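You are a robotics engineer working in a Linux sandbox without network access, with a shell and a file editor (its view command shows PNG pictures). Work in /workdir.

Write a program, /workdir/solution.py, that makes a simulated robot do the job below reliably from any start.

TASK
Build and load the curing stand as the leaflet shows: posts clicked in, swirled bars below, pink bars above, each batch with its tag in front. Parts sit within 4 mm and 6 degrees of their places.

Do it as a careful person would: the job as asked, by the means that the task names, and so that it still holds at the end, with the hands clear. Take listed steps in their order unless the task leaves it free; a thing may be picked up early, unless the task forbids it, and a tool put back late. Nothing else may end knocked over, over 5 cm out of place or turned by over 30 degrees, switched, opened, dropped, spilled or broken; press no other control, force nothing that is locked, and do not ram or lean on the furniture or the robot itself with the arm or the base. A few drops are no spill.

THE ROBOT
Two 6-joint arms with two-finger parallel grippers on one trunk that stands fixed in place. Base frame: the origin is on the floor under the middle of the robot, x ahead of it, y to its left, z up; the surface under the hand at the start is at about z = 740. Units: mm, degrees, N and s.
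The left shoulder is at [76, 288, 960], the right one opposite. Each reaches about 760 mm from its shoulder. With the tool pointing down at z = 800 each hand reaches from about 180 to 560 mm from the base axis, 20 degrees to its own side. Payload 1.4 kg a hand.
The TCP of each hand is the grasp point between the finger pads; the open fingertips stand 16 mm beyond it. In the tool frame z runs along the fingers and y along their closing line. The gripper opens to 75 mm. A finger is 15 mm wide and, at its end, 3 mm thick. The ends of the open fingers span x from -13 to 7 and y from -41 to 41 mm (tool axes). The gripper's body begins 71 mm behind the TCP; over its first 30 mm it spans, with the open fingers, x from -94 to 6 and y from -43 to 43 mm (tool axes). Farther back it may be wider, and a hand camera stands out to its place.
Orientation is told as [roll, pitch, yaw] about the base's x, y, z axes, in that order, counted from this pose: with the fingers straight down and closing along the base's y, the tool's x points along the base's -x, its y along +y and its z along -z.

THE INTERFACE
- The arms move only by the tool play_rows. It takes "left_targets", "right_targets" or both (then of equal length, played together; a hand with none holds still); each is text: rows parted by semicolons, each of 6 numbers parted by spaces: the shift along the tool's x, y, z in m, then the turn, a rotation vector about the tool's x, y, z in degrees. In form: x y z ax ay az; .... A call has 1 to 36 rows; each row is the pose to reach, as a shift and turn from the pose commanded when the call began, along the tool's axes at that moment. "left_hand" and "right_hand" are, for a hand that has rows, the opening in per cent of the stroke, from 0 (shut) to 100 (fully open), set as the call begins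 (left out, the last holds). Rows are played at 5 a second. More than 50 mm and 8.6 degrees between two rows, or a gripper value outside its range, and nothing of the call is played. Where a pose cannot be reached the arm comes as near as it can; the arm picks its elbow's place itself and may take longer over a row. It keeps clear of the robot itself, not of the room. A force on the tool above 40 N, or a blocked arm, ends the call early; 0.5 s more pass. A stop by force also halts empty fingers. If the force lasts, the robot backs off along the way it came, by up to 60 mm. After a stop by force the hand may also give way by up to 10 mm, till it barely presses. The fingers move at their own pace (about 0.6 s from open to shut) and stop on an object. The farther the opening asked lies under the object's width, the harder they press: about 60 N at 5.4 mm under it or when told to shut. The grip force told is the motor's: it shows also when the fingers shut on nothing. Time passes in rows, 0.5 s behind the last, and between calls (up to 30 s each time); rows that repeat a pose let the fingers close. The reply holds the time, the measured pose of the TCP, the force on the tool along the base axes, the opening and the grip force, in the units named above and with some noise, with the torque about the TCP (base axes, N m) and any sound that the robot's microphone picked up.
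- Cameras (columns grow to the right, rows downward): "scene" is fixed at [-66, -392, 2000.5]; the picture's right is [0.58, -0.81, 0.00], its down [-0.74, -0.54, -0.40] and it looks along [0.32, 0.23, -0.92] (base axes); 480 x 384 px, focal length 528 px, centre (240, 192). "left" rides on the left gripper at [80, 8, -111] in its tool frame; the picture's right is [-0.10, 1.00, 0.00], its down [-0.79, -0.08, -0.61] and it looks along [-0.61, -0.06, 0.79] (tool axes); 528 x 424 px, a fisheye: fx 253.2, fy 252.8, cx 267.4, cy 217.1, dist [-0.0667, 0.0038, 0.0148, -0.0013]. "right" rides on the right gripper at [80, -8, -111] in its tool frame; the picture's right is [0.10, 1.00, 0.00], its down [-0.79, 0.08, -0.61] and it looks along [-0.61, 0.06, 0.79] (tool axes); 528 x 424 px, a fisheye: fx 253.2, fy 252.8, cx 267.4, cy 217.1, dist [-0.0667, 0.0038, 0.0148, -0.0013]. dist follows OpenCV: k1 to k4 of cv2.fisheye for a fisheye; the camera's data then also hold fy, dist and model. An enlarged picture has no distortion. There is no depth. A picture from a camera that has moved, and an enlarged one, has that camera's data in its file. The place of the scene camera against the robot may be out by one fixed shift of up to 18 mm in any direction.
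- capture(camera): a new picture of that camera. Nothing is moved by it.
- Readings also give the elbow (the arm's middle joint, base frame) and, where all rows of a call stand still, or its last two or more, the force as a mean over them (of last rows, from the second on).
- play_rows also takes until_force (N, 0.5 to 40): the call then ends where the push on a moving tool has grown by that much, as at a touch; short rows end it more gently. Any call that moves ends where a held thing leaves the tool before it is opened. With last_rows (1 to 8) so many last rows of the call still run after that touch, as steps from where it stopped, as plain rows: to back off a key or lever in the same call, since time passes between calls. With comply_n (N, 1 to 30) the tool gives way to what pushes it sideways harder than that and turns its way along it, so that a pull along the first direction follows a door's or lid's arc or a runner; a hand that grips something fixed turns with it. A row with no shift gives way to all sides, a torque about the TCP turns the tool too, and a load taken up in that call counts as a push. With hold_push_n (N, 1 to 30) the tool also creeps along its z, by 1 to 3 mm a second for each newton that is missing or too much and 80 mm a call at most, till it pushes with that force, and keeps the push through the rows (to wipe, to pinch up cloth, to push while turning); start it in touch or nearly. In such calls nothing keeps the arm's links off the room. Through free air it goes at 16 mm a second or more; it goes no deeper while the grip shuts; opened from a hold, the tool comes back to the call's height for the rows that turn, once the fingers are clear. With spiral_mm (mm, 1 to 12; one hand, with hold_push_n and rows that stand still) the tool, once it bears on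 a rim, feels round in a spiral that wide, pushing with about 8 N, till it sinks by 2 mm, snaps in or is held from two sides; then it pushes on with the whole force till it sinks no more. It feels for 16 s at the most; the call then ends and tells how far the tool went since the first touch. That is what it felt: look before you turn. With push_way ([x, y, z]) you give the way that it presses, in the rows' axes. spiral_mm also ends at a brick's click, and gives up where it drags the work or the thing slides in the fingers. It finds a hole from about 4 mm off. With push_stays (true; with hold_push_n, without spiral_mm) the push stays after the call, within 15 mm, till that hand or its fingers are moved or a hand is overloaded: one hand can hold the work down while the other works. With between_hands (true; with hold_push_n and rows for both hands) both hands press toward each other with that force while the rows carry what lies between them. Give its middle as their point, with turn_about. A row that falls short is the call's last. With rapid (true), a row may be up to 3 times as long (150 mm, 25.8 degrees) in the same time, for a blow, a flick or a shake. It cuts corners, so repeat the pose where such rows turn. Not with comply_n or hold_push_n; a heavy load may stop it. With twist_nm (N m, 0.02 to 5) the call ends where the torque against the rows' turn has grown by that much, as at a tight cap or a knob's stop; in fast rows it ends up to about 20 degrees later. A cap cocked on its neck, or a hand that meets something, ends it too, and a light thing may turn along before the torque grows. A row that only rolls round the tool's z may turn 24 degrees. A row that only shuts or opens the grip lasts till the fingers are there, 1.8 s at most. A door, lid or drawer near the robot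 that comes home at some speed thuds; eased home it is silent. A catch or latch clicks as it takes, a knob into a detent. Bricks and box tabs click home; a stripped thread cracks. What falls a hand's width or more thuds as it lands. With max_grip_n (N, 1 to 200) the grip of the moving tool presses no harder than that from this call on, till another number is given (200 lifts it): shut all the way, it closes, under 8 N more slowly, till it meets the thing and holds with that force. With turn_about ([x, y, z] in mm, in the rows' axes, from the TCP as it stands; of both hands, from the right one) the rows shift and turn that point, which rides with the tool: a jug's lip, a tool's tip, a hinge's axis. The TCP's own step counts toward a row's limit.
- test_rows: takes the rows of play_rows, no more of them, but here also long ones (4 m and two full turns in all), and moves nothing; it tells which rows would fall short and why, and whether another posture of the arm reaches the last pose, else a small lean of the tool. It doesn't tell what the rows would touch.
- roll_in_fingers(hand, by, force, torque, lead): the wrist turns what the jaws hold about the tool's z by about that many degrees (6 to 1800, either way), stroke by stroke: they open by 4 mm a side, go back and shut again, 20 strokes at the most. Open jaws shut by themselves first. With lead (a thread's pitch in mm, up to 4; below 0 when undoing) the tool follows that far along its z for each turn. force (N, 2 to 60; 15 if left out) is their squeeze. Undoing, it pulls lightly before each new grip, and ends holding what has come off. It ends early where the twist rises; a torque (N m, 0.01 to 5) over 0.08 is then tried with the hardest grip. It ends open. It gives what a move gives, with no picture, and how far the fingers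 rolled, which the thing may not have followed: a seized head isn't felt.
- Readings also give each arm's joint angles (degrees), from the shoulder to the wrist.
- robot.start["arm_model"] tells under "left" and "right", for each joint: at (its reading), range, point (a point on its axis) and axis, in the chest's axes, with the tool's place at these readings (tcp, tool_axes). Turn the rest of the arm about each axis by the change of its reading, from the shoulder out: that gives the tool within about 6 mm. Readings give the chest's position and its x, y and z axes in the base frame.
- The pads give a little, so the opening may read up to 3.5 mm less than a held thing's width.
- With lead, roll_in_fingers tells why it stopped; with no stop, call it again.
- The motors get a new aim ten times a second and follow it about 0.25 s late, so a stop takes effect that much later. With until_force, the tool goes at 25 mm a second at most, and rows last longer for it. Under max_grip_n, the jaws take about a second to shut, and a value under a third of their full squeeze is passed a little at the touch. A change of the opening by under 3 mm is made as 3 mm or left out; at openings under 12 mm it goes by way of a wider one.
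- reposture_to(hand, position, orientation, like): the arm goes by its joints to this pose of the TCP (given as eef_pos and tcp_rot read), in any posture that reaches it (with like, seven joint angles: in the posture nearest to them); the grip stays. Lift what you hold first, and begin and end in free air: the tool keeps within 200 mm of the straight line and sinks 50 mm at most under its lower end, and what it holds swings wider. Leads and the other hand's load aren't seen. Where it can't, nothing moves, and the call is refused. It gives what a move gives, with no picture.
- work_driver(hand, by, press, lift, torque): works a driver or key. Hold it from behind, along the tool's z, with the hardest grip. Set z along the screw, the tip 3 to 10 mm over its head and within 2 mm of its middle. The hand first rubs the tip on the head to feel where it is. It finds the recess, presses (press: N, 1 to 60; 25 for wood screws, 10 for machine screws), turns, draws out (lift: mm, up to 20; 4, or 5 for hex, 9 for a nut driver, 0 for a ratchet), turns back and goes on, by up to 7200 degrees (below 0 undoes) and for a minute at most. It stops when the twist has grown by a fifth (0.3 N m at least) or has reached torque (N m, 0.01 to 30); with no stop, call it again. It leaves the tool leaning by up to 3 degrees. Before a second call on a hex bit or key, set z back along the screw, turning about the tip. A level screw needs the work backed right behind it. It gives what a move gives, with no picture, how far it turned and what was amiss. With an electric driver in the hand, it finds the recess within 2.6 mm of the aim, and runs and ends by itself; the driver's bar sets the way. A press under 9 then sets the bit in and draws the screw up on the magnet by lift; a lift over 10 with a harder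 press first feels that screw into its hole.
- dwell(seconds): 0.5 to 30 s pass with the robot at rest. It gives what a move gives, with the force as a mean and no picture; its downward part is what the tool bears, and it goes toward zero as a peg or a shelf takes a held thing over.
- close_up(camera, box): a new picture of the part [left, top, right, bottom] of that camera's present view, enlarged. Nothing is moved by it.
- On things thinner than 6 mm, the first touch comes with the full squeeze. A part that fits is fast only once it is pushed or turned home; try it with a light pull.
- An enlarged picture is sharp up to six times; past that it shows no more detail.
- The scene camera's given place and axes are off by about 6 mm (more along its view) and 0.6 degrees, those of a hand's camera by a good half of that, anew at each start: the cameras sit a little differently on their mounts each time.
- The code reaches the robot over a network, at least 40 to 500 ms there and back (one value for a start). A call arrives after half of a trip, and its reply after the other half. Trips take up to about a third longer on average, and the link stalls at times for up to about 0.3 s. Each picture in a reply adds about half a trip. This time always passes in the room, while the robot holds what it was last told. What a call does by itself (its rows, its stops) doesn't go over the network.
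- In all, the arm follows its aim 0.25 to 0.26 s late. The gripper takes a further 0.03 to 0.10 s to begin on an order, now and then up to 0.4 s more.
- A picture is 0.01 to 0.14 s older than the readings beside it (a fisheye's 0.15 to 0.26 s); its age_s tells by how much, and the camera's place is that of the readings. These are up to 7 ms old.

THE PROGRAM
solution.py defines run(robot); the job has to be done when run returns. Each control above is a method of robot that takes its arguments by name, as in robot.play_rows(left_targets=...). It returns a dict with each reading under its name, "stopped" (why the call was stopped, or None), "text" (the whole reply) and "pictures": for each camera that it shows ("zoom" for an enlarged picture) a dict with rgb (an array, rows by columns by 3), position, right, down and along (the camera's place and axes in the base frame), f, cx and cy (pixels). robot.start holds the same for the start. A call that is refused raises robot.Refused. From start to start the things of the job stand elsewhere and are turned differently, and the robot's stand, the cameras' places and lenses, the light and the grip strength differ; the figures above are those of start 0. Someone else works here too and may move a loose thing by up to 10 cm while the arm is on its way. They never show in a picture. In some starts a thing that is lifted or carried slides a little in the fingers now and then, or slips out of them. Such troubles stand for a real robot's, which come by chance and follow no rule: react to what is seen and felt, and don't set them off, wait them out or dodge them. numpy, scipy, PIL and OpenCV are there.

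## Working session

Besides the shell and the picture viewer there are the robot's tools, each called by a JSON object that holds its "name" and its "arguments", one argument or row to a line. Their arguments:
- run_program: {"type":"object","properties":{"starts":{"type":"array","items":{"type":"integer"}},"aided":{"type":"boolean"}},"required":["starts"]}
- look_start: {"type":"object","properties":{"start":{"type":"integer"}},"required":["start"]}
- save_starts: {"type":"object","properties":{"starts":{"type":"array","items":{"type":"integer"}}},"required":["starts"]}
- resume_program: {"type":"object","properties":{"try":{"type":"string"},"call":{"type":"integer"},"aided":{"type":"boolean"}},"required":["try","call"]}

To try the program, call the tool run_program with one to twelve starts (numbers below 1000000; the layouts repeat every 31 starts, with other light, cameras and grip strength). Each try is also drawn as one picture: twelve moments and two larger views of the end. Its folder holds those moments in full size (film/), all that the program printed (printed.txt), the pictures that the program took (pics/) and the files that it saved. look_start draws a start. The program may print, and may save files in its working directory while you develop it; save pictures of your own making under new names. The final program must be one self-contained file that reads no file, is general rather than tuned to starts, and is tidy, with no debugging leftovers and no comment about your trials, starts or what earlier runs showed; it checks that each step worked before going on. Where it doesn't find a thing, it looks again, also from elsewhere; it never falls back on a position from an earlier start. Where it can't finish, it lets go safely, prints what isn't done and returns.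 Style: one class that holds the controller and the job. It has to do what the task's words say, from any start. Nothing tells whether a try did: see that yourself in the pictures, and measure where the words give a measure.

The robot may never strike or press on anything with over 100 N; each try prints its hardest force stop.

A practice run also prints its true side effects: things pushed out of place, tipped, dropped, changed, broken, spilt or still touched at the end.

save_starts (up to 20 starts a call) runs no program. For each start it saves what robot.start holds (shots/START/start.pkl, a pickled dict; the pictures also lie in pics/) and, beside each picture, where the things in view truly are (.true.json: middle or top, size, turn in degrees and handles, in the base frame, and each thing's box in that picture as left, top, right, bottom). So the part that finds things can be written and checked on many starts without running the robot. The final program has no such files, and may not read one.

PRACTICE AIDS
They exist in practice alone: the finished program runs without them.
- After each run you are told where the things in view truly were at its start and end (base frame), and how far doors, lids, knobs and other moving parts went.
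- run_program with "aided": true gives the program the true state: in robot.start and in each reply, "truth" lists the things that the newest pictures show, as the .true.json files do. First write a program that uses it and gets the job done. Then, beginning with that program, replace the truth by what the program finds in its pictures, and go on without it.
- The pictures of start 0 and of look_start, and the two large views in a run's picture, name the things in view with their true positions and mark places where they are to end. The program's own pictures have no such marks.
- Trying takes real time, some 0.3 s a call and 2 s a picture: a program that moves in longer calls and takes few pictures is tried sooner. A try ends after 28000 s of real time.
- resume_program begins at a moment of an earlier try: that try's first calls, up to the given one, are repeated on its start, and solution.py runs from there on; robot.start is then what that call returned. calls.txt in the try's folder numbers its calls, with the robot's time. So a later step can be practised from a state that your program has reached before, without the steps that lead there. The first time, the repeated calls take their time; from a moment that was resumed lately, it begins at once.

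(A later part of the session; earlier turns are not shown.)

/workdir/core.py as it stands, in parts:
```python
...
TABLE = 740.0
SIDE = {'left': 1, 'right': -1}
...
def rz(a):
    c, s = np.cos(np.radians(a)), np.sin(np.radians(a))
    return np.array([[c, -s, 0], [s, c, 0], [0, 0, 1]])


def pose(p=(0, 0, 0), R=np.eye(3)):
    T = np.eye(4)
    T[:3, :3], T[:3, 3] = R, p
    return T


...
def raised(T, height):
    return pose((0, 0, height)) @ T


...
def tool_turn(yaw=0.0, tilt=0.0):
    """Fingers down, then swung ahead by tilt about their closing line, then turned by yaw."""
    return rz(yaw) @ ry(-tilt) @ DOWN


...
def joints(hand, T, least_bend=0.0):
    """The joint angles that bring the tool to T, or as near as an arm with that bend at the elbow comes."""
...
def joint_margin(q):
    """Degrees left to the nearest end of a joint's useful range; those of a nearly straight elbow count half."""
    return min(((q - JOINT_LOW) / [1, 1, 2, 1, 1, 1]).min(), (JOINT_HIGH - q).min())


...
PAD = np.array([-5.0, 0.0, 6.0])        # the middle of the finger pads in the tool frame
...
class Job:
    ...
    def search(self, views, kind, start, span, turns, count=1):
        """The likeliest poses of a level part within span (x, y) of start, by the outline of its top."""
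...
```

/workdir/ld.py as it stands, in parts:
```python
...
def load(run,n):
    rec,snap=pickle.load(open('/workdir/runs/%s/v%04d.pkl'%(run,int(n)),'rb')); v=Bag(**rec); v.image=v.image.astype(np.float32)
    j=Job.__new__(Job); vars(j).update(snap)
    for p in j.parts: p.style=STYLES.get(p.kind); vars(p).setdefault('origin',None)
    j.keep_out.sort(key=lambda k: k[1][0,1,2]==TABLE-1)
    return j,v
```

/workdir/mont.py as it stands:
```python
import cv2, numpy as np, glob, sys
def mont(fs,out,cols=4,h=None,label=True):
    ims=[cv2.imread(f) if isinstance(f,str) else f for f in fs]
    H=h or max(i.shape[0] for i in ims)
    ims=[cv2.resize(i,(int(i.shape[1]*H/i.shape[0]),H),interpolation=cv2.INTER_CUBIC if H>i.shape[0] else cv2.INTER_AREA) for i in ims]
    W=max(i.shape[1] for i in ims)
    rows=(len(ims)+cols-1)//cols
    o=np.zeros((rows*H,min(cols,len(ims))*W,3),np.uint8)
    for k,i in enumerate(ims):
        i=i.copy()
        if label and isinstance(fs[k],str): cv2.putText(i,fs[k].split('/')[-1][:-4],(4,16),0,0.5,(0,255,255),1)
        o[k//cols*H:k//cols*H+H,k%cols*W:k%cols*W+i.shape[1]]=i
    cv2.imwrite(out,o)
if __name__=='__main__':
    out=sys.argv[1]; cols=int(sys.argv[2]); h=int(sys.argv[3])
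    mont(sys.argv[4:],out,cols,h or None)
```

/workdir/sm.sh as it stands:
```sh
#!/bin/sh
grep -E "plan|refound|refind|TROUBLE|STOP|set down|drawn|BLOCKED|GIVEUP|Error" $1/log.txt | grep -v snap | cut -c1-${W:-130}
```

```bash
cd /workdir && cat > tturn.py <<'EOF'
from core import *
import pickle
st=pickle.load(open('shots/0/start.pkl','rb'))
print([j['range'] for j in st['arm_model']['left']['joints']] if 'joints' in st['arm_model']['left'] else st['arm_model']['left'])
def grasp(tilt,shift,yaw):
    R=tool_turn(yaw,tilt); return pose(np.array([0,0,14.])+shift-R@PAD,R)
for x0,x1,z in ((410,410,0),(443,443,0),(475,475,0),(240,410,17),(300,470,17)):
  for y in (-75,-30,0,30,95):
    A=pose((x0,y,TABLE),rz(180)); B=pose((x1,y,TABLE+z))
    res=[]
    for hand,tilt,(shift,yaw) in product(SIDE,range(-30,31,10),[((0,48*k,0),w) for k in (0,) for w in (0,180)]+[((50.5*s,p,0),w) for s in (-1,1) for p in (-24,24) for w in (90,-90)]):
        g=grasp(tilt,shift,yaw)
        m=min(joint_margin(joints(hand,raised(T@g,h))) for T in (A,B) for h in (0,40))
        mh=min(joint_margin(joints(hand,raised(T@g,140))) for T in (A,B))
        res.append((round(m,1),round(mh,1),hand,tilt,shift,yaw))
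    res.sort(key=lambda r:-r[0]); print(x0,y,[(float(r[0]),float(r[1]),r[2][0],*r[3:]) for r in res[:2]])
EOF
python3 tturn.py
```

```text
{'at': [35.65, 23.33, 0.0, 81.22, 74.98, 89.42, 34.93], 'range': [[-148.0, 173.0], [-88.0, 118.0], [0.0, 0.0], [2.0, 175.0], [-88.0, 88.0], [2.0, 178.0], [-118.0, 118.0]], 'point': [[60.0, 300.0, -40.9], [76.2, 288.3, 0.0], [76.2, 288.3, 0.0], [161.2, 227.4, 242.4], [366.2, 80.4, 238.9], [398.8, 57.0, 165.3], [366.7, 79.6, 129.6]], 'axis': [[0.0, 0.0, -1.0], [0.5828, 0.8126, 0.0], [0.0, 0.0, 0.0], [0.5828, 0.8126, 0.0], [0.5828, 0.8126, 0.0], [0.8126, -0.5828, 0.0082], [-0.0008, 0.0129, 0.9999]], 'slides': [False, False, False, False, False, False, False], 'tcp': [322.8, 78.5, -1.4], 'tool_axes': [[-0.9999, 0.0126, -0.0009], [0.0127, 0.9998, -0.0129], [0.0008, -0.0129, -0.9999]]}
410 -75 [(9.4, -2.6, 'r', -20, (-50.5, 24, 0), 90), (9.4, -2.6, 'r', -20, (50.5, -24, 0), -90)]
410 -30 [(3.2, -20.3, 'r', -20, (-50.5, 24, 0), 90), (3.2, -20.3, 'r', -20, (50.5, -24, 0), -90)]
410 0 [(-2.8, -10.9, 'l', -10, (-50.5, -24, 0), -90), (-2.8, -10.9, 'l', -10, (50.5, 24, 0), 90)]
410 30 [(3.2, -20.3, 'l', -20, (-50.5, -24, 0), -90), (3.2, -20.3, 'l', -20, (50.5, 24, 0), 90)]
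410 95 [(12.2, 1.4, 'l', -20, (-50.5, -24, 0), -90), (12.2, 1.4, 'l', -20, (50.5, 24, 0), 90)]
443 -75 [(10.5, -8.9, 'r', -20, (-50.5, 24, 0), 90), (10.5, -8.9, 'r', -20, (50.5, -24, 0), -90)]
443 -30 [(2.4, -8.4, 'r', -10, (-50.5, 24, 0), 90), (2.4, -8.4, 'r', -10, (50.5, -24, 0), -90)]
443 0 [(-0.9, -16.6, 'l', -10, (-50.5, -24, 0), -90), (-0.9, -16.6, 'l', -10, (50.5, 24, 0), 90)]
443 30 [(2.4, -8.4, 'l', -10, (-50.5, -24, 0), -90), (2.4, -8.4, 'l', -10, (50.5, 24, 0), 90)]
443 95 [(13.2, -3.4, 'l', -20, (-50.5, -24, 0), -90), (13.2, -3.4, 'l', -20, (50.5, 24, 0), 90)]
475 -75 [(8.9, -2.7, 'r', -10, (-50.5, 24, 0), 90), (8.9, -2.7, 'r', -10, (50.5, -24, 0), -90)]
475 -30 [(2.2, -16.0, 'r', -10, (-50.5, 24, 0), 90), (2.2, -16.0, 'r', -10, (50.5, -24, 0), -90)]
475 0 [(-2.0, -10.3, 'l', 0, (-50.5, -24, 0), -90), (-2.0, -10.3, 'l', 0, (50.5, 24, 0), 90)]
475 30 [(2.2, -16.0, 'l', -10, (-50.5, -24, 0), -90), (2.2, -16.0, 'l', -10, (50.5, 24, 0), 90)]
475 95 [(11.2, 2.1, 'l', -10, (-50.5, -24, 0), -90), (11.2, 2.1, 'l', -10, (50.5, 24, 0), 90)]
240 -75 [(11.8, -1.2, 'r', -30, (50.5, -24, 0), -90), (9.4, 8.5, 'r', -20, (50.5, -24, 0), -90)]
240 -30 [(5.0, -9.3, 'r', -30, (50.5, -24, 0), -90), (3.2, 2.5, 'r', -20, (50.5, -24, 0), -90)]
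240 0 [(-0.2, -4.5, 'l', 0, (0, 0, 0), 0), (-0.2, -4.5, 'r', 0, (0, 0, 0), 0)]
240 30 [(5.0, -9.3, 'l', -30, (50.5, 24, 0), 90), (3.2, 2.5, 'l', -20, (50.5, 24, 0), 90)]
240 95 [(15.0, 1.7, 'l', -30, (50.5, 24, 0), 90), (12.2, 10.7, 'l', -20, (50.5, 24, 0), 90)]
300 -75 [(13.2, -3.6, 'r', -30, (50.5, -24, 0), -90), (11.3, 6.6, 'r', -20, (50.5, -24, 0), -90)]
300 -30 [(5.8, -0.6, 'r', -20, (50.5, -24, 0), -90), (3.6, 3.6, 'r', -10, (50.5, -24, 0), -90)]
300 0 [(2.4, -7.4, 'l', -20, (50.5, 24, 0), 90), (2.4, -7.4, 'r', -20, (50.5, -24, 0), -90)]
300 30 [(5.8, -0.6, 'l', -20, (50.5, 24, 0), 90), (3.6, 3.6, 'l', -10, (50.5, 24, 0), 90)]
300 95 [(16.3, -0.3, 'l', -30, (50.5, 24, 0), 90), (13.8, 9.1, 'l', -20, (50.5, 24, 0), 90)]
```

```bash
cd /workdir && awk '$1>=250 && $1<=345' runs/061_start22/log.txt | grep -vE "pulse|glide" | sed 's/\b0\./\./g' | cut -c1-170 | head -44; ls runs/061_start22 | grep -E "^[oz]0(2[5-9]|30)" | tr '\n' ' '; ls runs/061_start22/pics | grep -E "^(27|28|29|30)" | tr '\n' ' '
```

```text
250 520 look left [346.6 38.8 812.7] jump [.36 .94 -.34 .11 .03 .13] b0.86 g1.00
250 520 result swirl tag [-1.58 .92 -.30 .05 -.41 -.14] 1.00
250 520 plan rose tag 20 right turn 0 0 tilt 25.00 lean 0 at [.00 -15.0 13.0] open 27 spare 8 [12.0 5.9] J3 65.00
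250 520 CHECKPOINT rose_tag
255 540 look right [530.4 -134.8 814.6] jump [3.9 -1.50 .98 .17 -.71 -.05] b0.97 g0.79 r1.00
255 540 follow rose tag 20 [-.61 .27 .02 .01 .07 .20] .98
257 543 trim right 2.5x* 1.1x .7y [-.20 -1.02 1.43 .21 -.02 .00] st [.24 .05 .00 .00 -.09 .08]
258 543 look right [525.2 -130.8 815.9] jump [-1.36 1.38 -.15 .04 -.01 .17] b0.97 g0.79 r1.00
258 543 follow rose tag 20 [-.19 .24 .01 -.00 -.13 .01] .98
258 543 poise [-1.66 .45 1.27 .26 .18 .37]
259 546 trim right 1.1x .8y [-.56 1.12 1.29 .24 -.09 .33] st [.24 .05 .00 .03 -.02 .08]
260 546 look right [526.4 -130.0 815.8] jump [-.02 .17 -.12 .04 .01 .08] b0.97 g0.79 r1.00
260 546 follow rose tag 20 [-.61 .09 .01 .01 .39 .32] 1.00
260 546 poise [-.37 1.49 1.18 .25 -.60 .09]
260 546 trim right 1.0y [-.40 1.47 1.12 .25 -.59 .09] st [.24 .05 .00 .03 -.02 .08]
262 550 trim right 1.3y .6y [.44 .62 .83 .01 -.79 .06] st [.24 .05 .00 .03 -.01 .08]
262 550 at grasp [.46 .63 .92 .01 -.79 .06]
263 554 closed 2.50 19.00
267 566 look right [372.2 -333.4 791.9] jump [-1.28 1.85 1.61 .29 .23 .04] p0.97
269 570 trim right 5.7z* 1.3p* .5z [1.14 -.08 .66 -.03 -.21 -.08] st [.22 -.05 -.10 -.17 -.01 .04]
270 570 look right [375.0 -335.1 783.2] jump [-.06 .09 -.71 .02 .21 .06] p0.93
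271 572 trim right 4.3z* .8p [-.70 .41 -1.06 .02 .59 -.02] st [.22 -.15 -.01 -.12 -.01 .04]
271 572 stand [-.88 .42 .20 .03 .60 -.02] [-.90 .60 .30]
275 574 cage 7.00 [.00 .00 .00 .00 .00 .00] -.02 .00
280 581 cage 6.90 [.00 .00 .00 .00 .00 .00] -.02 .00
285 587 cage 6.70 [.00 .00 .00 .00 .00 .00] -.02 .00
290 593 cage 6.70 [.00 .00 .00 .00 .00 .00] -.02 .00
295 599 cage 6.70 [.00 .00 .00 .00 .00 .00] -.02 .00
300 605 cage 6.70 [.00 .00 .00 .00 .00 .00] -.01 .00
301 608 TROUBLE the rose tag does not stand
301 608 CHECKPOINT trouble
303 612 look right [374.4 -335.4 819.6] jump [-.55 -.41 -.58 -.19 -.04 .01] b1.00
305 615 look right [374.2 -334.0 792.2] jump [.21 -.15 .63 .11 -.04 -.02] p0.96
307 618 trim right 6.0z* 1.3z* 1.0z [-1.99 .66 -1.44 .11 .29 .07] st [.22 -.15 -.11 -.22 .01 .04]
308 618 look right [371.8 -334.5 781.6] jump [.06 .07 -.20 .09 .15 .02] p0.96
309 621 trim right 3.2z* .5p [.02 .02 -.25 .19 .34 -.00] st [.22 -.25 -.11 -.25 .07 .04]
309 621 stand [-.09 .08 1.10 .19 .34 -.00] [.00 -.40 -1.50]
313 623 cage 6.70 [.00 .00 .00 .00 .00 .00] -.10 .00
318 629 cage 6.70 [.00 .00 .00 .00 .00 .00] -.10 .00
323 636 cage 6.70 [.00 .00 .00 .00 .00 .00] -.09 .00
328 642 cage 6.70 [.00 .00 .00 .00 .00 .00] -.09 .00
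333 648 cage 6.70 [.00 .00 .00 .00 .00 .00] -.09 .00
338 653 cage 6.70 [.00 .00 .00 .00 .00 .00] .01 .00
339 657 TROUBLE the rose tag does not stand
o0250.jpg o0255.jpg o0258.jpg o0260.jpg o0267.jpg o0270.jpg o0274.jpg o0279.jpg o0284.jpg o0289.jpg o0294.jpg o0299.jpg o0303.jpg o0305.jpg o0308.jpg 273_left.json 273_left.png 274_zoom.json 274_zoom.png 277_left.json 277_left.png 278_zoom.json 278_zoom.png 280_left.json 280_left.png 281_zoom.json 281_zoom.png 283_left.json 283_left.png 284_zoom.json 284_zoom.png 287_left.json 287_left.png 293_right.json 293_right.png 296_right.json 296_right.png 298_right.json 298_right.png 306_right.json 306_right.png 309_right.json 309_right.png 
```

```bash
cd /workdir && python3 mont.py v/m.jpg 2 480 runs/061_start22/o0267.jpg runs/061_start22/o0274.jpg runs/061_start25/o0222.jpg runs/061_start25/o0228.jpg; awk '$1>=218' runs/061_start25/log.txt | grep -vE "pulse|glide" | sed 's/\b0\./\./g' | cut -c1-170 | head -30
```

```text
220 433 look left [442.6 150.9 830.4] jump [-.36 -.19 -.65 .05 .03 -.05] b0.98 g1.00
220 433 result swirled bar [-.59 -.24 -.03 .45 -.60 -.19] .97
220 433 plan swirl tag 19 left turn 0 0 tilt 20.00 lean -6 at [.00 .00 13.0] open 60 spare 8 [3.8 3.0] J3 67.45
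220 433 CHECKPOINT swirl_tag
222 440 look left [555.0 162.6 818.1] jump [-.03 .49 2.88 -.08 -.01 -.10] b1.00 r0.75
222 440 follow swirl tag 19 [-5.3 -1.35 -.21 .08 -2.90 1.06] .62
222 440 follow swirl tag 19 [-5.0 -11.2 -.19 .12 -2.78 1.47] .63
222 440 TROUBLE the swirl tag is not where it was
222 440 CHECKPOINT trouble
225 449 look left [461.2 82.5 948.8] jump [-.56 .93 -2.34 .28 -.05 .24] b0.94 g1.00 r0.76
225 449 plan swirl tag 19 left turn 0 0 tilt 25.00 lean -6 at [.00 .00 13.0] open 58 spare 8 [2.77 2.70] J3 76.26
225 449 CHECKPOINT swirl_tag
228 458 look left [555.7 159.7 818.2] jump [.08 -1.36 2.42 -.21 .09 -.25] b1.00 r0.72
228 458 follow swirl tag 19 [-6.5 -1.79 -.30 .24 -3.7 -2.01] .58
228 458 follow swirl tag 19 [-6.1 -9.4 -.49 .52 -5.2 -2.50] .62
228 458 TROUBLE the swirl tag is not where it was
228 458 CHECKPOINT trouble
231 465 look left [510.1 177.6 906.2] jump [-.04 2.44 -1.27 .20 -.09 .35] b0.98 r0.70
233 470 look left [534.2 277.6 910.0] jump [-.21 -1.63 1.36 -.16 -.08 -.18] b0.99 g0.94 r0.79
235 478 look left [493.1 52.3 894.8] jump [.73 1.25 -.78 -.00 .16 -.11] b0.90 r0.65
235 478 refound swirl tag .73 [564.6 163.0 763.3] 3.11 [('swirl tag', .71), ('swirl tag', .73)]
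237 485 look left [552.3 182.4 894.1] jump [-1.67 -1.05 .11 -.28 .19 -.15] b1.00 r0.74
237 485 refound swirl tag .71 [564.6 162.7 763.0] 4.02 [('swirl tag', .71), ('swirl tag', .71)]
239 493 look left [466.7 168.6 917.1] jump [1.28 .27 .29 .19 -.42 .35] b1.00 g1.00 r0.72
239 493 refound swirl tag .71 [564.4 162.6 763.2] 3.58 [('swirl tag', .69), ('swirl tag', .71)]
239 493 GIVEUP the swirl tag was not found again
241 506 CHECKPOINT end
```

View /workdir/v/m.jpg

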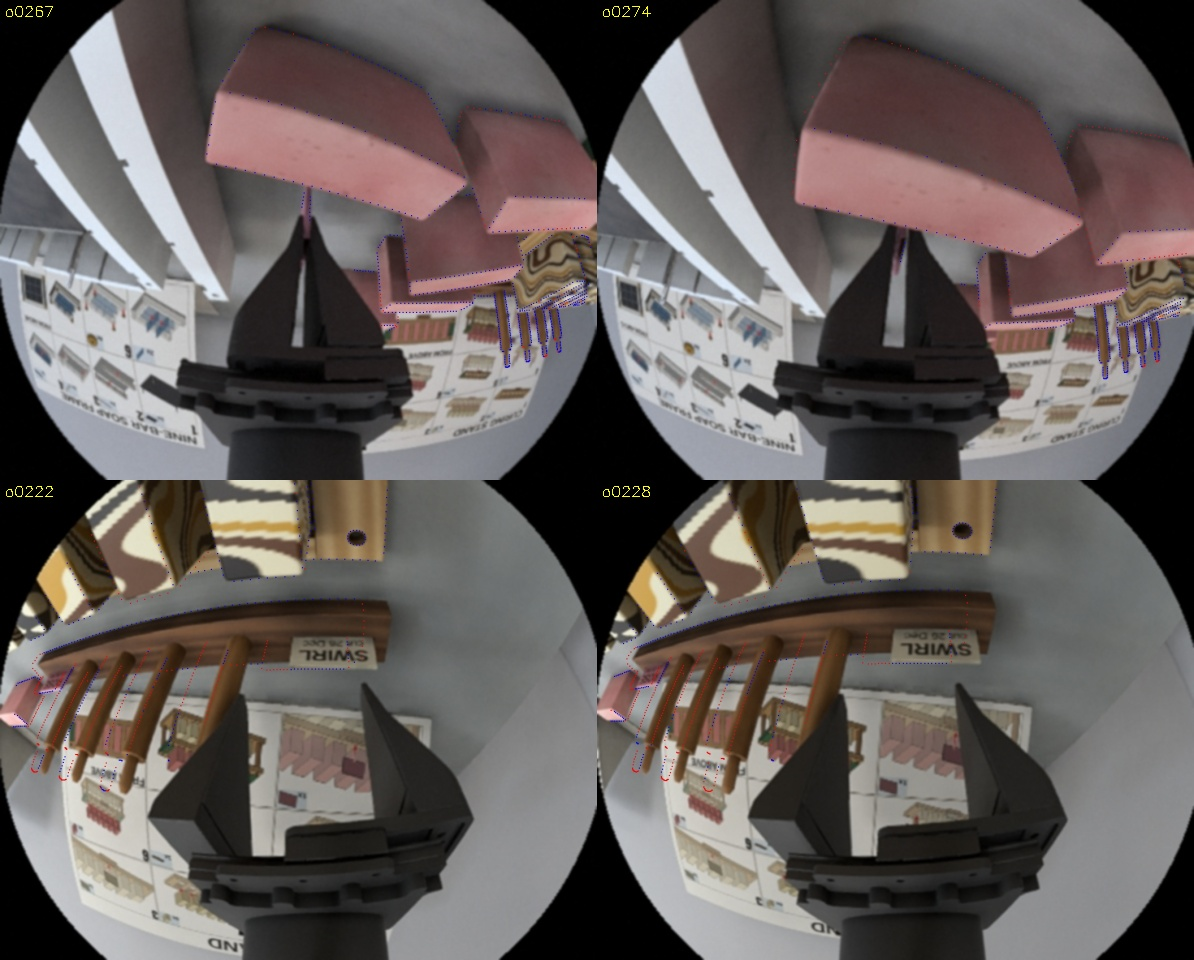

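```bash
cd /workdir && grep -E " look " runs/061_start25/log.txt | head -12 | sed 's/\b0\./\./g' | cut -c1-120; W=150 sh sm.sh runs/061_start29 | tail -n +23 | head -24; python3 mont.py v/m.jpg 2 480 runs/061_start25/o0006.jpg runs/061_start25/o0008.jpg runs/061_start25/o0017.jpg runs/061_start25/o0019.jpg
```

```text
4 12 look left [313.8 183.5 986.7] jump [-9.4 .30 1.74 -.22 2.59 .22] b1.00 g1.00
6 19 look left [504.5 119.1 912.0] jump [.26 4.2 -3.6 2.22 .14 -3.0] b0.40
6 19 look left [503.7 119.8 912.7] jump [-.78 .74 .65 .45 -.03 .25] b0.40 r0.83
8 25 look left [514.6 274.5 915.1] jump [4.7 4.7 .90 -.71 .26 -.48] b0.97 g0.95 r0.79
10 29 look left [402.9 247.9 910.6] jump [-3.5 -1.51 -3.7 -.12 .17 .26] b1.00 g1.00 r0.60
12 32 look left [285.2 245.8 912.8] jump [1.40 -2.92 -1.34 -.04 -.18 -.46] b1.00 g1.00 r0.69
15 49 look right [323.7 -183.6 986.3] jump [.62 -2.58 1.47 -.33 1.02 1.15] b0.99 g1.00 r0.72
17 56 look right [500.0 -31.8 913.9] jump [-5.9 3.0 -1.37 .05 .49 -.00] b1.00 r0.73
19 62 look right [495.5 -216.3 912.5] jump [.44 1.01 -.49 .38 -.19 -.18] b1.00 g0.95 r0.86
21 66 look right [393.4 -186.1 914.4] jump [-3.5 -3.8 -.12 -.16 .31 -.34] b1.00 g1.00 r0.55
23 68 look right [273.8 -184.4 914.7] jump [-1.52 -1.91 -.05 -.38 .01 -.12] b1.00 g0.99 r0.55
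26 84 look right [223.7 268.0 821.1] jump [-.74 -3.6 -3.5 -.71 .09 -.02] s0.83
621 1126 plan green shelf 1 right turn 0 0 tilt 0.00 lean 0 at [0.00 0.00 14.0] open 26 spare 5 [5.0 5.0] J3 110.93
632 1147 TROUBLE the fingers have no good hold of the green shelf
636 1159 plan green shelf 1 right turn 0 0 tilt 5.00 lean 0 at [0.00 0.00 14.0] open 26 spare 5 [5.0 4.2] J3 114.08
648 1184 TROUBLE the fingers have no good hold of the green shelf
652 1196 plan green shelf 1 right turn 0 0 tilt 5.00 lean 0 at [0.00 -48.0 14.0] open 26 spare 4 [5.0 4.2] J3 123.22
664 1221 TROUBLE the fingers have no good hold of the green shelf
668 1234 plan green shelf 1 right turn 0 0 tilt 0.00 lean 0 at [0.00 -48.0 14.0] open 26 spare 4 [5.0 5.0] J3 119.94
678 1257 TROUBLE the fingers have no good hold of the green shelf
682 1269 plan green shelf 1 left turn 0 0 tilt 0.00 lean 0 at [0.00 48.0 14.0] open 29 spare 4 [5.0 5.1] J3 108.74
686 1284 TROUBLE the green shelf is not where it was
690 1296 plan green shelf 1 right turn 0 0 tilt -5.00 lean 0 at [0.00 -48.0 14.0] open 26 spare 4 [5.0 4.7] J3 116.83
701 1323 TROUBLE the fingers have no good hold of the green shelf
705 1335 TROUBLE no arm reaches
706 1335 TROUBLE no arm reaches
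707 1335 TROUBLE no arm reaches
707 1335 GIVEUP no arm reaches
```

View /workdir/v/m.jpg

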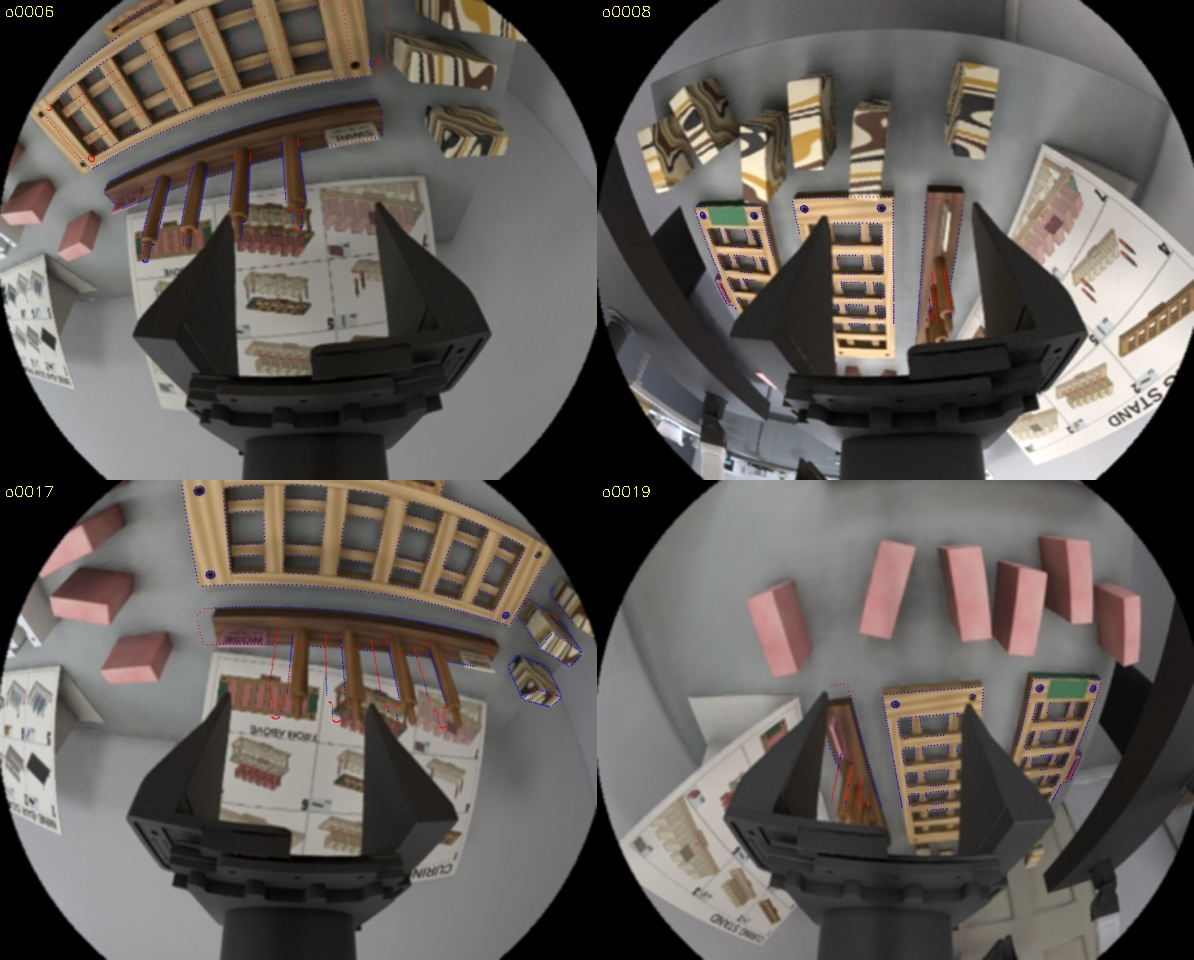

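```bash
cd /workdir && awk '$1>=555 && $1<=650' runs/061_start29/log.txt | grep -vE "pulse|glide" | sed 's/\b0\./\./g' | cut -c1-170 | head -50; grep -h " closed " runs/061_start29/log.txt | tail -9
```

```text
555 1040 press 25 [-11.0 -4.4 -8.7 -.83 1.77 .04] [1.40 1.20 16.4] False
556 1041 press 29 [-12.4 -4.9 -9.9 -.90 1.96 .04] [4.0 .90 20.3] False
557 1043 press 33 [-14.9 -6.2 -13.4 -1.14 2.62 .04] [3.4 3.4 22.6] False
560 1047 look right [352.5 -165.4 854.6] jump [2.70 1.17 1.20 -.11 .01 .22] b0.85 g1.00 r1.00
560 1047 grip post [.07 -.26 -.02 -.11 -.01 .00] .77
561 1047 close [1.43 .77 1.74 1.19 -2.45 -.00] [-.64 -.00 .05] .88
561 1047 miss [6.3 2.00 -15.2 -6.9 15.0 -.70]
563 1052 look right [373.0 -157.8 854.0] jump [-.83 -1.20 -.13 .08 .06 -.12] b0.93 g1.00 r0.93
563 1052 grip post [-.03 -.13 -.71 .04 -.06 -.00] .88
564 1052 close [.18 .40 .11 .14 -.19 -.01] [-.11 .31 .07] .90
564 1052 miss [3.4 2.13 -7.4 -.58 .69 .14]
567 1056 trim right 5.6x* 2.0x* 1.1x .8z [-1.05 .08 -2.02 -.12 .33 .20] st [.07 -.24 -.32 -.17 .15 .18]
568 1056 look right [372.0 -156.0 843.7] jump [-.36 .50 -.94 -.07 .07 .09] b0.97 g1.00 r0.96
568 1056 grip post [-.16 -.36 -.05 -.15 .16 .02] .88
569 1056 close [.16 .27 .11 .06 -.16 .00] [.09 .31 .21] .94
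569 1056 miss [.31 -.90 2.90 .29 -.40 -.34]
570 1058 trim right 1.8y* .8y [-.13 -.42 -1.50 -.21 .21 .04] st [.08 -.14 -.32 -.17 .15 .18]
571 1058 look right [372.8 -156.7 844.8] jump [-.35 .45 -.36 .02 .02 .14] b0.95 g1.00 r0.98
571 1058 grip post [.17 -.15 .04 .03 -.05 -.00] .89
572 1058 close [-.07 .14 -.02 .00 .01 -.00] [.22 .31 -.03] .93
572 1058 miss [-.12 -.03 1.51 .16 -.14 -.16]
574 1063 slid 1.00 [-1.96 .29 -3.2] [5.6 .37 -2.28]
576 1069 grip post [.05 -.25 .47 -.06 .02 .00] .73
577 1069 close [-5.2 -2.34 .46 -.80 1.93 -.00] [-1.52 -.97 -2.53] .90
577 1069 in [-3.0 -1.50 7.2 -1.06 2.25 -.28] seen [-.79 -.72 10.1 -1.21 2.16 -.00] [3.6 2.10 6.3]
579 1072 look right [355.9 -163.6 852.3] jump [1.55 .56 .93 .03 -.18 .05] b0.90 g1.00 r0.98
579 1072 grip post [-.11 -.35 .45 -.24 .12 .01] .82
580 1072 close [-.24 .04 -.02 -.05 .15 -.00] [.30 .32 .06] .92
580 1072 miss [7.8 4.5 -10.1 -4.5 10.7 -.02]
582 1076 look right [374.8 -155.5 851.8] jump [-.93 -.34 .07 -.06 .02 -.01] b0.98 g1.00 r0.98
582 1076 grip post [-.05 -.04 -.01 -.03 .03 .00] .84
583 1076 close [-.08 .12 .05 -.07 .01 .01] [.01 .35 -.05] .95
583 1076 miss [2.46 1.85 -7.5 .03 .54 -.02]
589 1084 trim right 4.1x* 1.5x 1.8x 1.5x 1.5x 1.2y .4r [-.17 .93 -.77 -.58 .10 .26] st [.08 -.24 -.24 -.19 .12 .18]
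590 1084 look right [374.2 -155.9 843.0] jump [.28 -1.29 -.53 .06 .07 -.27] b0.97 g1.00 r0.94
590 1084 grip post [.06 -.12 -.05 .04 -.00 -.01] .89
591 1084 close [-.06 .12 .04 -.04 -.01 .01] [-.07 .43 .19] .94
591 1084 miss [-.91 .90 1.58 .46 -.23 -.00]
594 1088 trim right 1.8y 1.6y 1.3y 1.0x [-.52 -.21 -1.39 -.26 .52 .07] st [.08 -.24 -.24 -.14 .19 .18]
595 1088 look right [373.0 -155.5 843.1] jump [-.23 -.03 -.26 -.04 .01 -.05] b0.95 g1.00 r0.98
595 1088 grip post [-.15 -.06 -.05 .07 .15 -.03] .90
596 1088 close [.09 .04 .08 -.11 -.11 .04] [.04 .44 .18] .92
596 1088 miss [.97 .31 1.18 .43 -.54 -.04]
601 1095 trim right 1.6x 1.5x 1.2x 1.7y 2.6x .9y [.18 .04 -1.35 -.54 .28 -.00] st [.08 -.24 -.24 -.24 .19 .18]
602 1095 look right [374.2 -155.2 843.3] jump [.20 .25 .20 .10 -.03 -.00] b0.96 g1.00 r0.98
602 1095 grip post [.17 -.10 -.06 .07 -.08 -.01] .90
603 1095 close [-.11 .14 .02 -.03 .02 .01] [-.02 .25 .05] .90
603 1095 miss [-.91 -.02 1.16 .35 -.24 -.05]
604 1097 trim right 1.5x .4z [.04 .06 -1.15 -.24 .50 .10] st [.08 -.24 -.24 -.26 .18 .18]
605 1097 look right [373.2 -155.3 843.3] jump [-.37 .15 -.05 -.07 -.01 .01] b0.96 g1.00 r0.94
361 728 closed 14.60 49.80
404 803 closed 14.60 49.90
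476 916 closed 14.90 49.40
521 993 closed 14.60 49.90
630 1143 closed 0.00 38.70
646 1180 closed 0.00 38.80
662 1218 closed 0.00 38.80
676 1253 closed 0.00 38.30
699 1319 closed 0.00 36.80
```

```bash
cd /workdir && cat > tsup.py <<'EOF'
import glob,re,collections
h=collections.Counter(); low=[]
for f in sorted(glob.glob('runs/0[56]*_start*/log.txt')):
    if not re.search(r'runs/(051|058|061)',f): continue
    for l in open(f):
        if ' look ' in l:
            s=re.findall(r' ([a-z])([01]\.\d\d)',l.split(']')[-1])
            m=max([float(v) for _,v in s],default=0); h[int(m*10)]+=1
            if 0<m<0.6: low.append(f[5:-8]+' '+l.strip().replace('0.','.'))
print(sorted(h.items())); print(len(low)); print('\n'.join(x[:130] for x in low[:45]))
EOF
python3 tsup.py
```

```text
[(0, 55), (3, 2), (4, 11), (5, 36), (6, 32), (7, 125), (8, 164), (9, 1415), (10, 2954)]
49
051_start134 617 1071 look right [455.9 -367.1 83.2] jump [1.69 -.48 .89 .10 .12 .15] b.37
051_start134 619 1073 look right [455.9 -367.3 829.8] jump [.16 -.11 -.10 -.01 -.04 -.01] b.37
051_start157 536 1089 look right [322.0 -313.2 83.3] jump [2.63 -.73 1.71 .27 .25 -.10] b.58
051_start157 596 1208 look right [436.3 -309.7 83.7] jump [2.64 -.77 1.23 .22 .07 -.11] b.43
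051_start157 598 1210 look right [436.6 -309.7 83.2] jump [.05 .02 -.02 -.01 -.00 -.01] b.41
051_start157 697 1401 look right [21.7 -346.6 929.9] jump [.00 -.18 -.05 -.15 -.17 .11] b.51
051_start157 699 1403 look right [21.6 -346.6 929.9] jump [.13 .01 .04 -.01 .02 -.05] b.51
051_start158 534 991 look right [326.5 -289.8 825.5] jump [.40 2.16 -1.17 .47 .46 .21] p.55
051_start158 570 1056 look right [386.1 -336.9 83.8] jump [6.2 -.82 3.1 .23 .09 -.69] b.42
051_start158 572 1058 look right [385.7 -336.8 83.4] jump [.04 .15 .16 .03 -.03 -.05] b.49
051_start158 636 1174 look right [474.0 -292.0 831.1] jump [1.61 -.74 3.3 .23 .32 .24] p.56
051_start162 649 1173 look right [442.1 -36.1 833.3] jump [2.05 -.66 1.48 .25 -.11 -.04] b.50
051_start162 651 1175 look right [442.1 -36.3 832.9] jump [.11 -.09 -.06 -.01 -.01 .01] b.45
058_start165 519 1053 look right [208.4 -65.8 792.4] jump [.44 -.43 .89 .19 -.32 .27] g.42
058_start165 521 1055 look right [208.3 -65.9 792.1] jump [-.05 .08 -.11 -.02 -.15 -.03] g.42
058_start165 529 1082 look right [21.6 -63.0 791.4] jump [.09 -.91 1.11 .06 -.13 .21] g.59
058_start165 531 1084 look right [21.4 -63.4 79.8] jump [-.12 -.05 -.12 -.07 -.10 .04] g.58
058_start171 504 962 look right [394.4 -18.7 829.5] jump [1.39 -.15 .44 .11 -.16 -.38] g.58
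058_start171 506 964 look right [394.7 -18.5 829.3] jump [.22 .08 -.02 -.11 -.05 .00] g.58
058_start174 748 1244 look left [323.2 166.5 809.0] jump [.29 -1.07 .07 -.00 .28 .42] g.48
058_start174 750 1246 look left [322.5 166.6 809.4] jump [-.32 -.13 .63 .02 .36 .02] b.31 g.54
058_start174 760 1271 look left [401.6 -76.4 905.4] jump [.41 -1.96 -2.12 -.08 -.35 -.23] b.33 g.56
058_start174 762 1272 look left [401.3 -75.9 905.4] jump [-.30 .30 -.09 .09 .01 .00] b.33 g.56
058_start174 769 1279 look left [399.8 -74.2 898.2] jump [-.15 .26 -.55 .06 .03 -.01] b.34 g.55
058_start174 771 1281 look left [40.0 -74.2 898.3] jump [-.06 -.06 -.09 -.02 .00 -.00] b.34 g.55
058_start174 775 1284 look left [399.6 -74.7 898.3] jump [-.07 -.14 -.04 .03 .00 -.03] b.33 g.55
058_start174 777 1286 look left [399.6 -74.6 898.4] jump [-.05 -.09 .04 .00 -.01 -.00] b.34 g.55
058_start174 786 1293 look left [399.4 -74.5 895.8] jump [.02 .49 -.54 .05 .06 .08] b.32 g.55
058_start174 788 1295 look left [399.7 -74.5 896.2] jump [.16 .13 -.08 .02 .01 .04] b.33 g.55
058_start174 798 1305 look left [403.6 -73.6 896.4] jump [.48 -.04 .43 -.03 -.04 .04] b.33 g.56
058_start174 800 1307 look left [403.6 -73.6 896.5] jump [.06 .00 -.02 -.01 -.01 .01] b.34 g.57
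058_start174 805 1312 look left [402.8 -73.7 896.2] jump [.04 .13 -.09 -.01 .00 .02] b.33 g.57
058_start174 807 1314 look left [402.8 -73.6 896.2] jump [.00 .00 .05 .00 -.00 .02] b.34 g.58
058_start174 816 1321 look left [403.6 -74.2 902.6] jump [-.25 -.10 -.34 -.02 -.00 -.03] b.35 g.58
058_start174 818 1322 look left [403.7 -74.1 902.8] jump [-.09 .04 -.01 .05 -.02 -.06] b.35 g.58
058_start174 828 1333 look left [399.8 -73.8 899.3] jump [.05 -.07 .46 -.05 -.06 .03] b.34 g.54
058_start174 830 1335 look left [399.8 -73.8 899.4] jump [.02 .10 .05 .04 -.03 .02] b.35 g.55
058_start174 840 1346 look left [399.3 -73.1 915.3] jump [.29 .29 -.86 .05 .07 -.01] b.33 g.52
058_start174 842 1347 look left [399.4 -73.2 915.9] jump [.09 .01 .03 .02 .05 .01] b.35 g.53
058_start186 721 1267 look right [382.1 -408.6 83.2] jump [.17 -.08 .14 .17 .15 -.03] b.58
058_start187 853 1371 look right [504.6 -22.6 829.0] jump [1.12 -.26 .96 .21 .33 -.06] b.54
058_start187 855 1373 look right [504.7 -22.7 828.7] jump [.04 -.02 -.16 -.04 .03 .02] b.55
061_start188 570 1031 look right [435.3 -308.3 829.5] jump [1.49 .41 1.37 .16 .11 .10] b.51
061_start188 572 1033 look right [435.1 -308.5 829.0] jump [-.01 .06 .04 .00 .04 -.02] b.45
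061_start24 748 1379 look right [456.0 -316.0 827.3] jump [-.04 -.12 -.14 -.02 -.03 -.04] b.53
```

```bash
cd /workdir && awk '$1>=612 && $1<=637' runs/061_start29/log.txt | grep -vE "pulse" | sed 's/\b0\./\./g' | cut -c1-170 | head -40; ls runs/061_start29 | grep -E "^o06[23]" | tr '\n' ' '
```

```text
612 1111 grip post [.07 -.06 .16 .09 .01 -.00] .86
613 1111 close [-.13 .18 -.01 .17 .11 -.00] [-1.19 -1.28 -1.17] .88
613 1111 in [1.06 .47 -2.94 -.03 .87 -.34] seen [3.0 1.57 -1.24 -.24 .84 -.04] [6.5 2.80 -.40]
614 1113 glide right [1.30 1.47 .07 .03 -.07 -.06] q [24.2 5.2 133.0 13.9 .73 -3.2] [-.17 -.27 .26 .10 .13 .24] [1.00 -1.00 1.00 -1.00 -1.00 1.00]
614 1113 down [1.44 1.45 .06 .02 -.08 -.06] [5.1 .70 -.50]
615 1115 press 10 [-1.50 .43 -4.6 -.14 .62 -.02] [-1.00 -.30 6.4] False
616 1117 press 17 [-4.2 -.03 -6.0 -.40 1.07 .04] [.80 .30 11.9] False
617 1118 STOP None ['heard: snap'] 14.60
617 1118 press 21 [-5.0 -.95 -7.5 -.35 1.20 -.02] [1.50 1.30 14.9] True
620 1126 glide right [.32 -.37 -1.21 .03 -.04 .10] q [24.5 -.49 124.7 28.3 .66 -3.5] [.07 -.09 -.21 .35 -.14 -.22] [.00 -1.00 -1.00 1.00 .00 .00]
621 1126 look right [354.3 -162.9 885.9] jump [.49 .57 .45 .01 -.01 .10] b0.92 g1.00 r0.99
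621 1126 plan green shelf 1 right turn 0 0 tilt .00 lean 0 at [.00 .00 14.0] open 26 spare 5 [5.0 5.0] J3 110.93
621 1126 CHECKPOINT green_shelf
622 1133 glide right [.50 1.93 -.22 .07 .04 -.19] q [50.2 28.6 110.9 37.3 .65 -53.7] [-.12 -.32 .43 -.06 -.05 .33] [1.00 1.00 1.00 -1.00 -1.00 -1.00]
623 1133 look right [251.2 -24.2 787.2] jump [2.20 -4.8 -2.54 .01 -.18 -.35] b0.89 g1.00
625 1136 trim right 2.5x* 1.5x* .3x [-.50 .28 -.92 -.02 .03 .05] st [-.00 -.17 -.16 -.31 .18 .20]
626 1136 look right [246.4 -20.6 788.2] jump [-.64 .71 -.90 -.04 -.05 .17] b0.89 g1.00
626 1136 poise [-1.21 .97 -1.75 -.05 -.01 .19]
626 1136 trim right .8x [-1.25 1.01 -1.74 -.05 -.01 .19] st [-.00 -.17 -.16 -.31 .18 .20]
627 1139 glide right [.23 .43 .20 .23 -.17 .01] q [51.1 32.6 111.8 32.5 .80 -54.3] [-.02 .20 -.17 .30 .00 .03] [.00 1.00 1.00 -1.00 .00 .00]
629 1141 trim right 1.4y 1.0x .6x [.55 .11 .40 -.25 -.66 .08] st [-.00 -.17 -.16 -.24 .11 .20]
629 1141 at grasp [.59 .07 .38 -.26 -.67 .12]
630 1143 closed .00 38.70
632 1147 glide right [1.25 -1.39 .76 -.06 -.21 -.11] q [50.8 28.5 110.1 38.3 .85 -54.2] [.19 .24 -.18 -.08 .25 -.17] [-1.00 -1.00 -1.00 1.00 1.00 1.00]
632 1147 TROUBLE the fingers have no good hold of the green shelf
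632 1147 CHECKPOINT trouble
633 1150 glide right [.54 -1.23 1.00 .09 -.07 .00] q [50.6 23.3 106.1 47.5 .65 -54.1] [.18 .34 -.28 .04 .05 -.17] [.00 -1.00 -1.00 1.00 .00 .00]
635 1159 glide right [-.46 -.42 1.52 .43 -.04 -.18] q [56.1 3.9 98.1 65.5 .74 -3.3] [.06 .50 -.18 .08 -.16 .15] [1.00 -1.00 1.00 -1.00 1.00 1.00]
636 1159 look right [223.2 -52.3 972.8] jump [-5.8 3.3 -.08 -.60 .44 -.01] b0.89 g1.00 r0.92
636 1159 plan green shelf 1 right turn 0 0 tilt 5.00 lean 0 at [.00 .00 14.0] open 26 spare 5 [5.0 4.2] J3 114.08
636 1159 CHECKPOINT green_shelf
o0621.jpg o0623.jpg o0626.jpg o0636.jpg 
```

```bash
cd /workdir && python3 mont.py v/m.jpg 2 520 runs/061_start29/o0626.jpg runs/061_start29/o0636.jpg; grep -E " look " runs/061_start29/log.txt | head -11 | sed 's/\b0\./\./g' | cut -c1-120; for s in 21 23 24 26 27 28 30 188; do awk '/plan green/{f=1} f&&/at grasp|closed/{printf "%s ", $0; if($3=="closed"){print ""; exit}}' runs/061_start$s/log.txt; done
```

```text
4 13 look left [324.3 186.4 986.4] jump [.63 3.2 1.12 1.12 -.48 -.04] b1.00 g1.00
6 18 look left [462.7 77.3 911.4] jump [-.76 2.82 -2.03 1.15 .25 -2.09] b1.00
6 18 look left [463.3 77.0 911.5] jump [.59 -.28 .17 .02 -.18 .00] b1.00 r0.81
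8 25 look left [488.6 215.1 917.0] jump [-.29 -.26 .76 .15 -.23 .32] b1.00 g0.95 r1.00
10 29 look left [355.8 213.2 914.2] jump [-.82 .49 -.02 -.01 .36 .19] b1.00 g1.00 r0.72
12 31 look left [239.1 215.5 913.8] jump [.35 -.41 -.79 .18 .24 -.26] b1.00 g1.00 r0.97
15 48 look right [323.2 -184.0 972.4] jump [1.51 -.51 -12.1 -1.28 2.04 2.95] b1.00 g1.00 r0.99
17 53 look right [462.4 -82.9 920.6] jump [5.0 -8.1 4.3 -.77 .23 .21] b1.00 r0.97
19 60 look right [467.8 -221.4 911.7] jump [-12.0 4.3 -.63 .29 .45 -.22] b1.00 g0.97 r1.00
21 64 look right [351.0 -229.0 915.4] jump [1.24 -2.08 -1.78 .13 -.02 -.08] b1.00 g1.00 r1.00
23 66 look right [228.5 -229.8 916.2] jump [1.46 -1.17 .04 -.14 -.36 .06] b0.99 g1.00 r0.62
611 1310 at grasp [0.14 1.07 0.75 -0.06 1.10 0.15] 612 1312 closed 16.00 53.30 
436 822 at grasp [0.46 0.08 0.06 0.11 -0.83 0.54] 437 824 closed 16.00 53.90 
512 946 at grasp [-0.15 -0.63 0.69 0.77 1.48 -0.02] 513 948 closed 15.90 55.30 
445 839 at grasp [-0.83 0.26 0.06 0.13 0.29 0.05] 446 841 closed 16.00 51.70 
487 850 at grasp [0.36 0.83 0.47 0.24 -0.35 0.19] 488 852 closed 15.90 52.60 
534 1036 at grasp [0.31 0.46 0.98 0.42 0.12 -0.16] 535 1038 closed 16.00 57.60 
488 800 at grasp [0.26 -1.46 -0.03 -0.30 -0.15 -0.07] 489 802 closed 16.00 52.40 
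462 829 at grasp [-0.48 -0.85 -0.75 0.03 0.67 -0.31] 463 831 closed 16.00 58.80 
```

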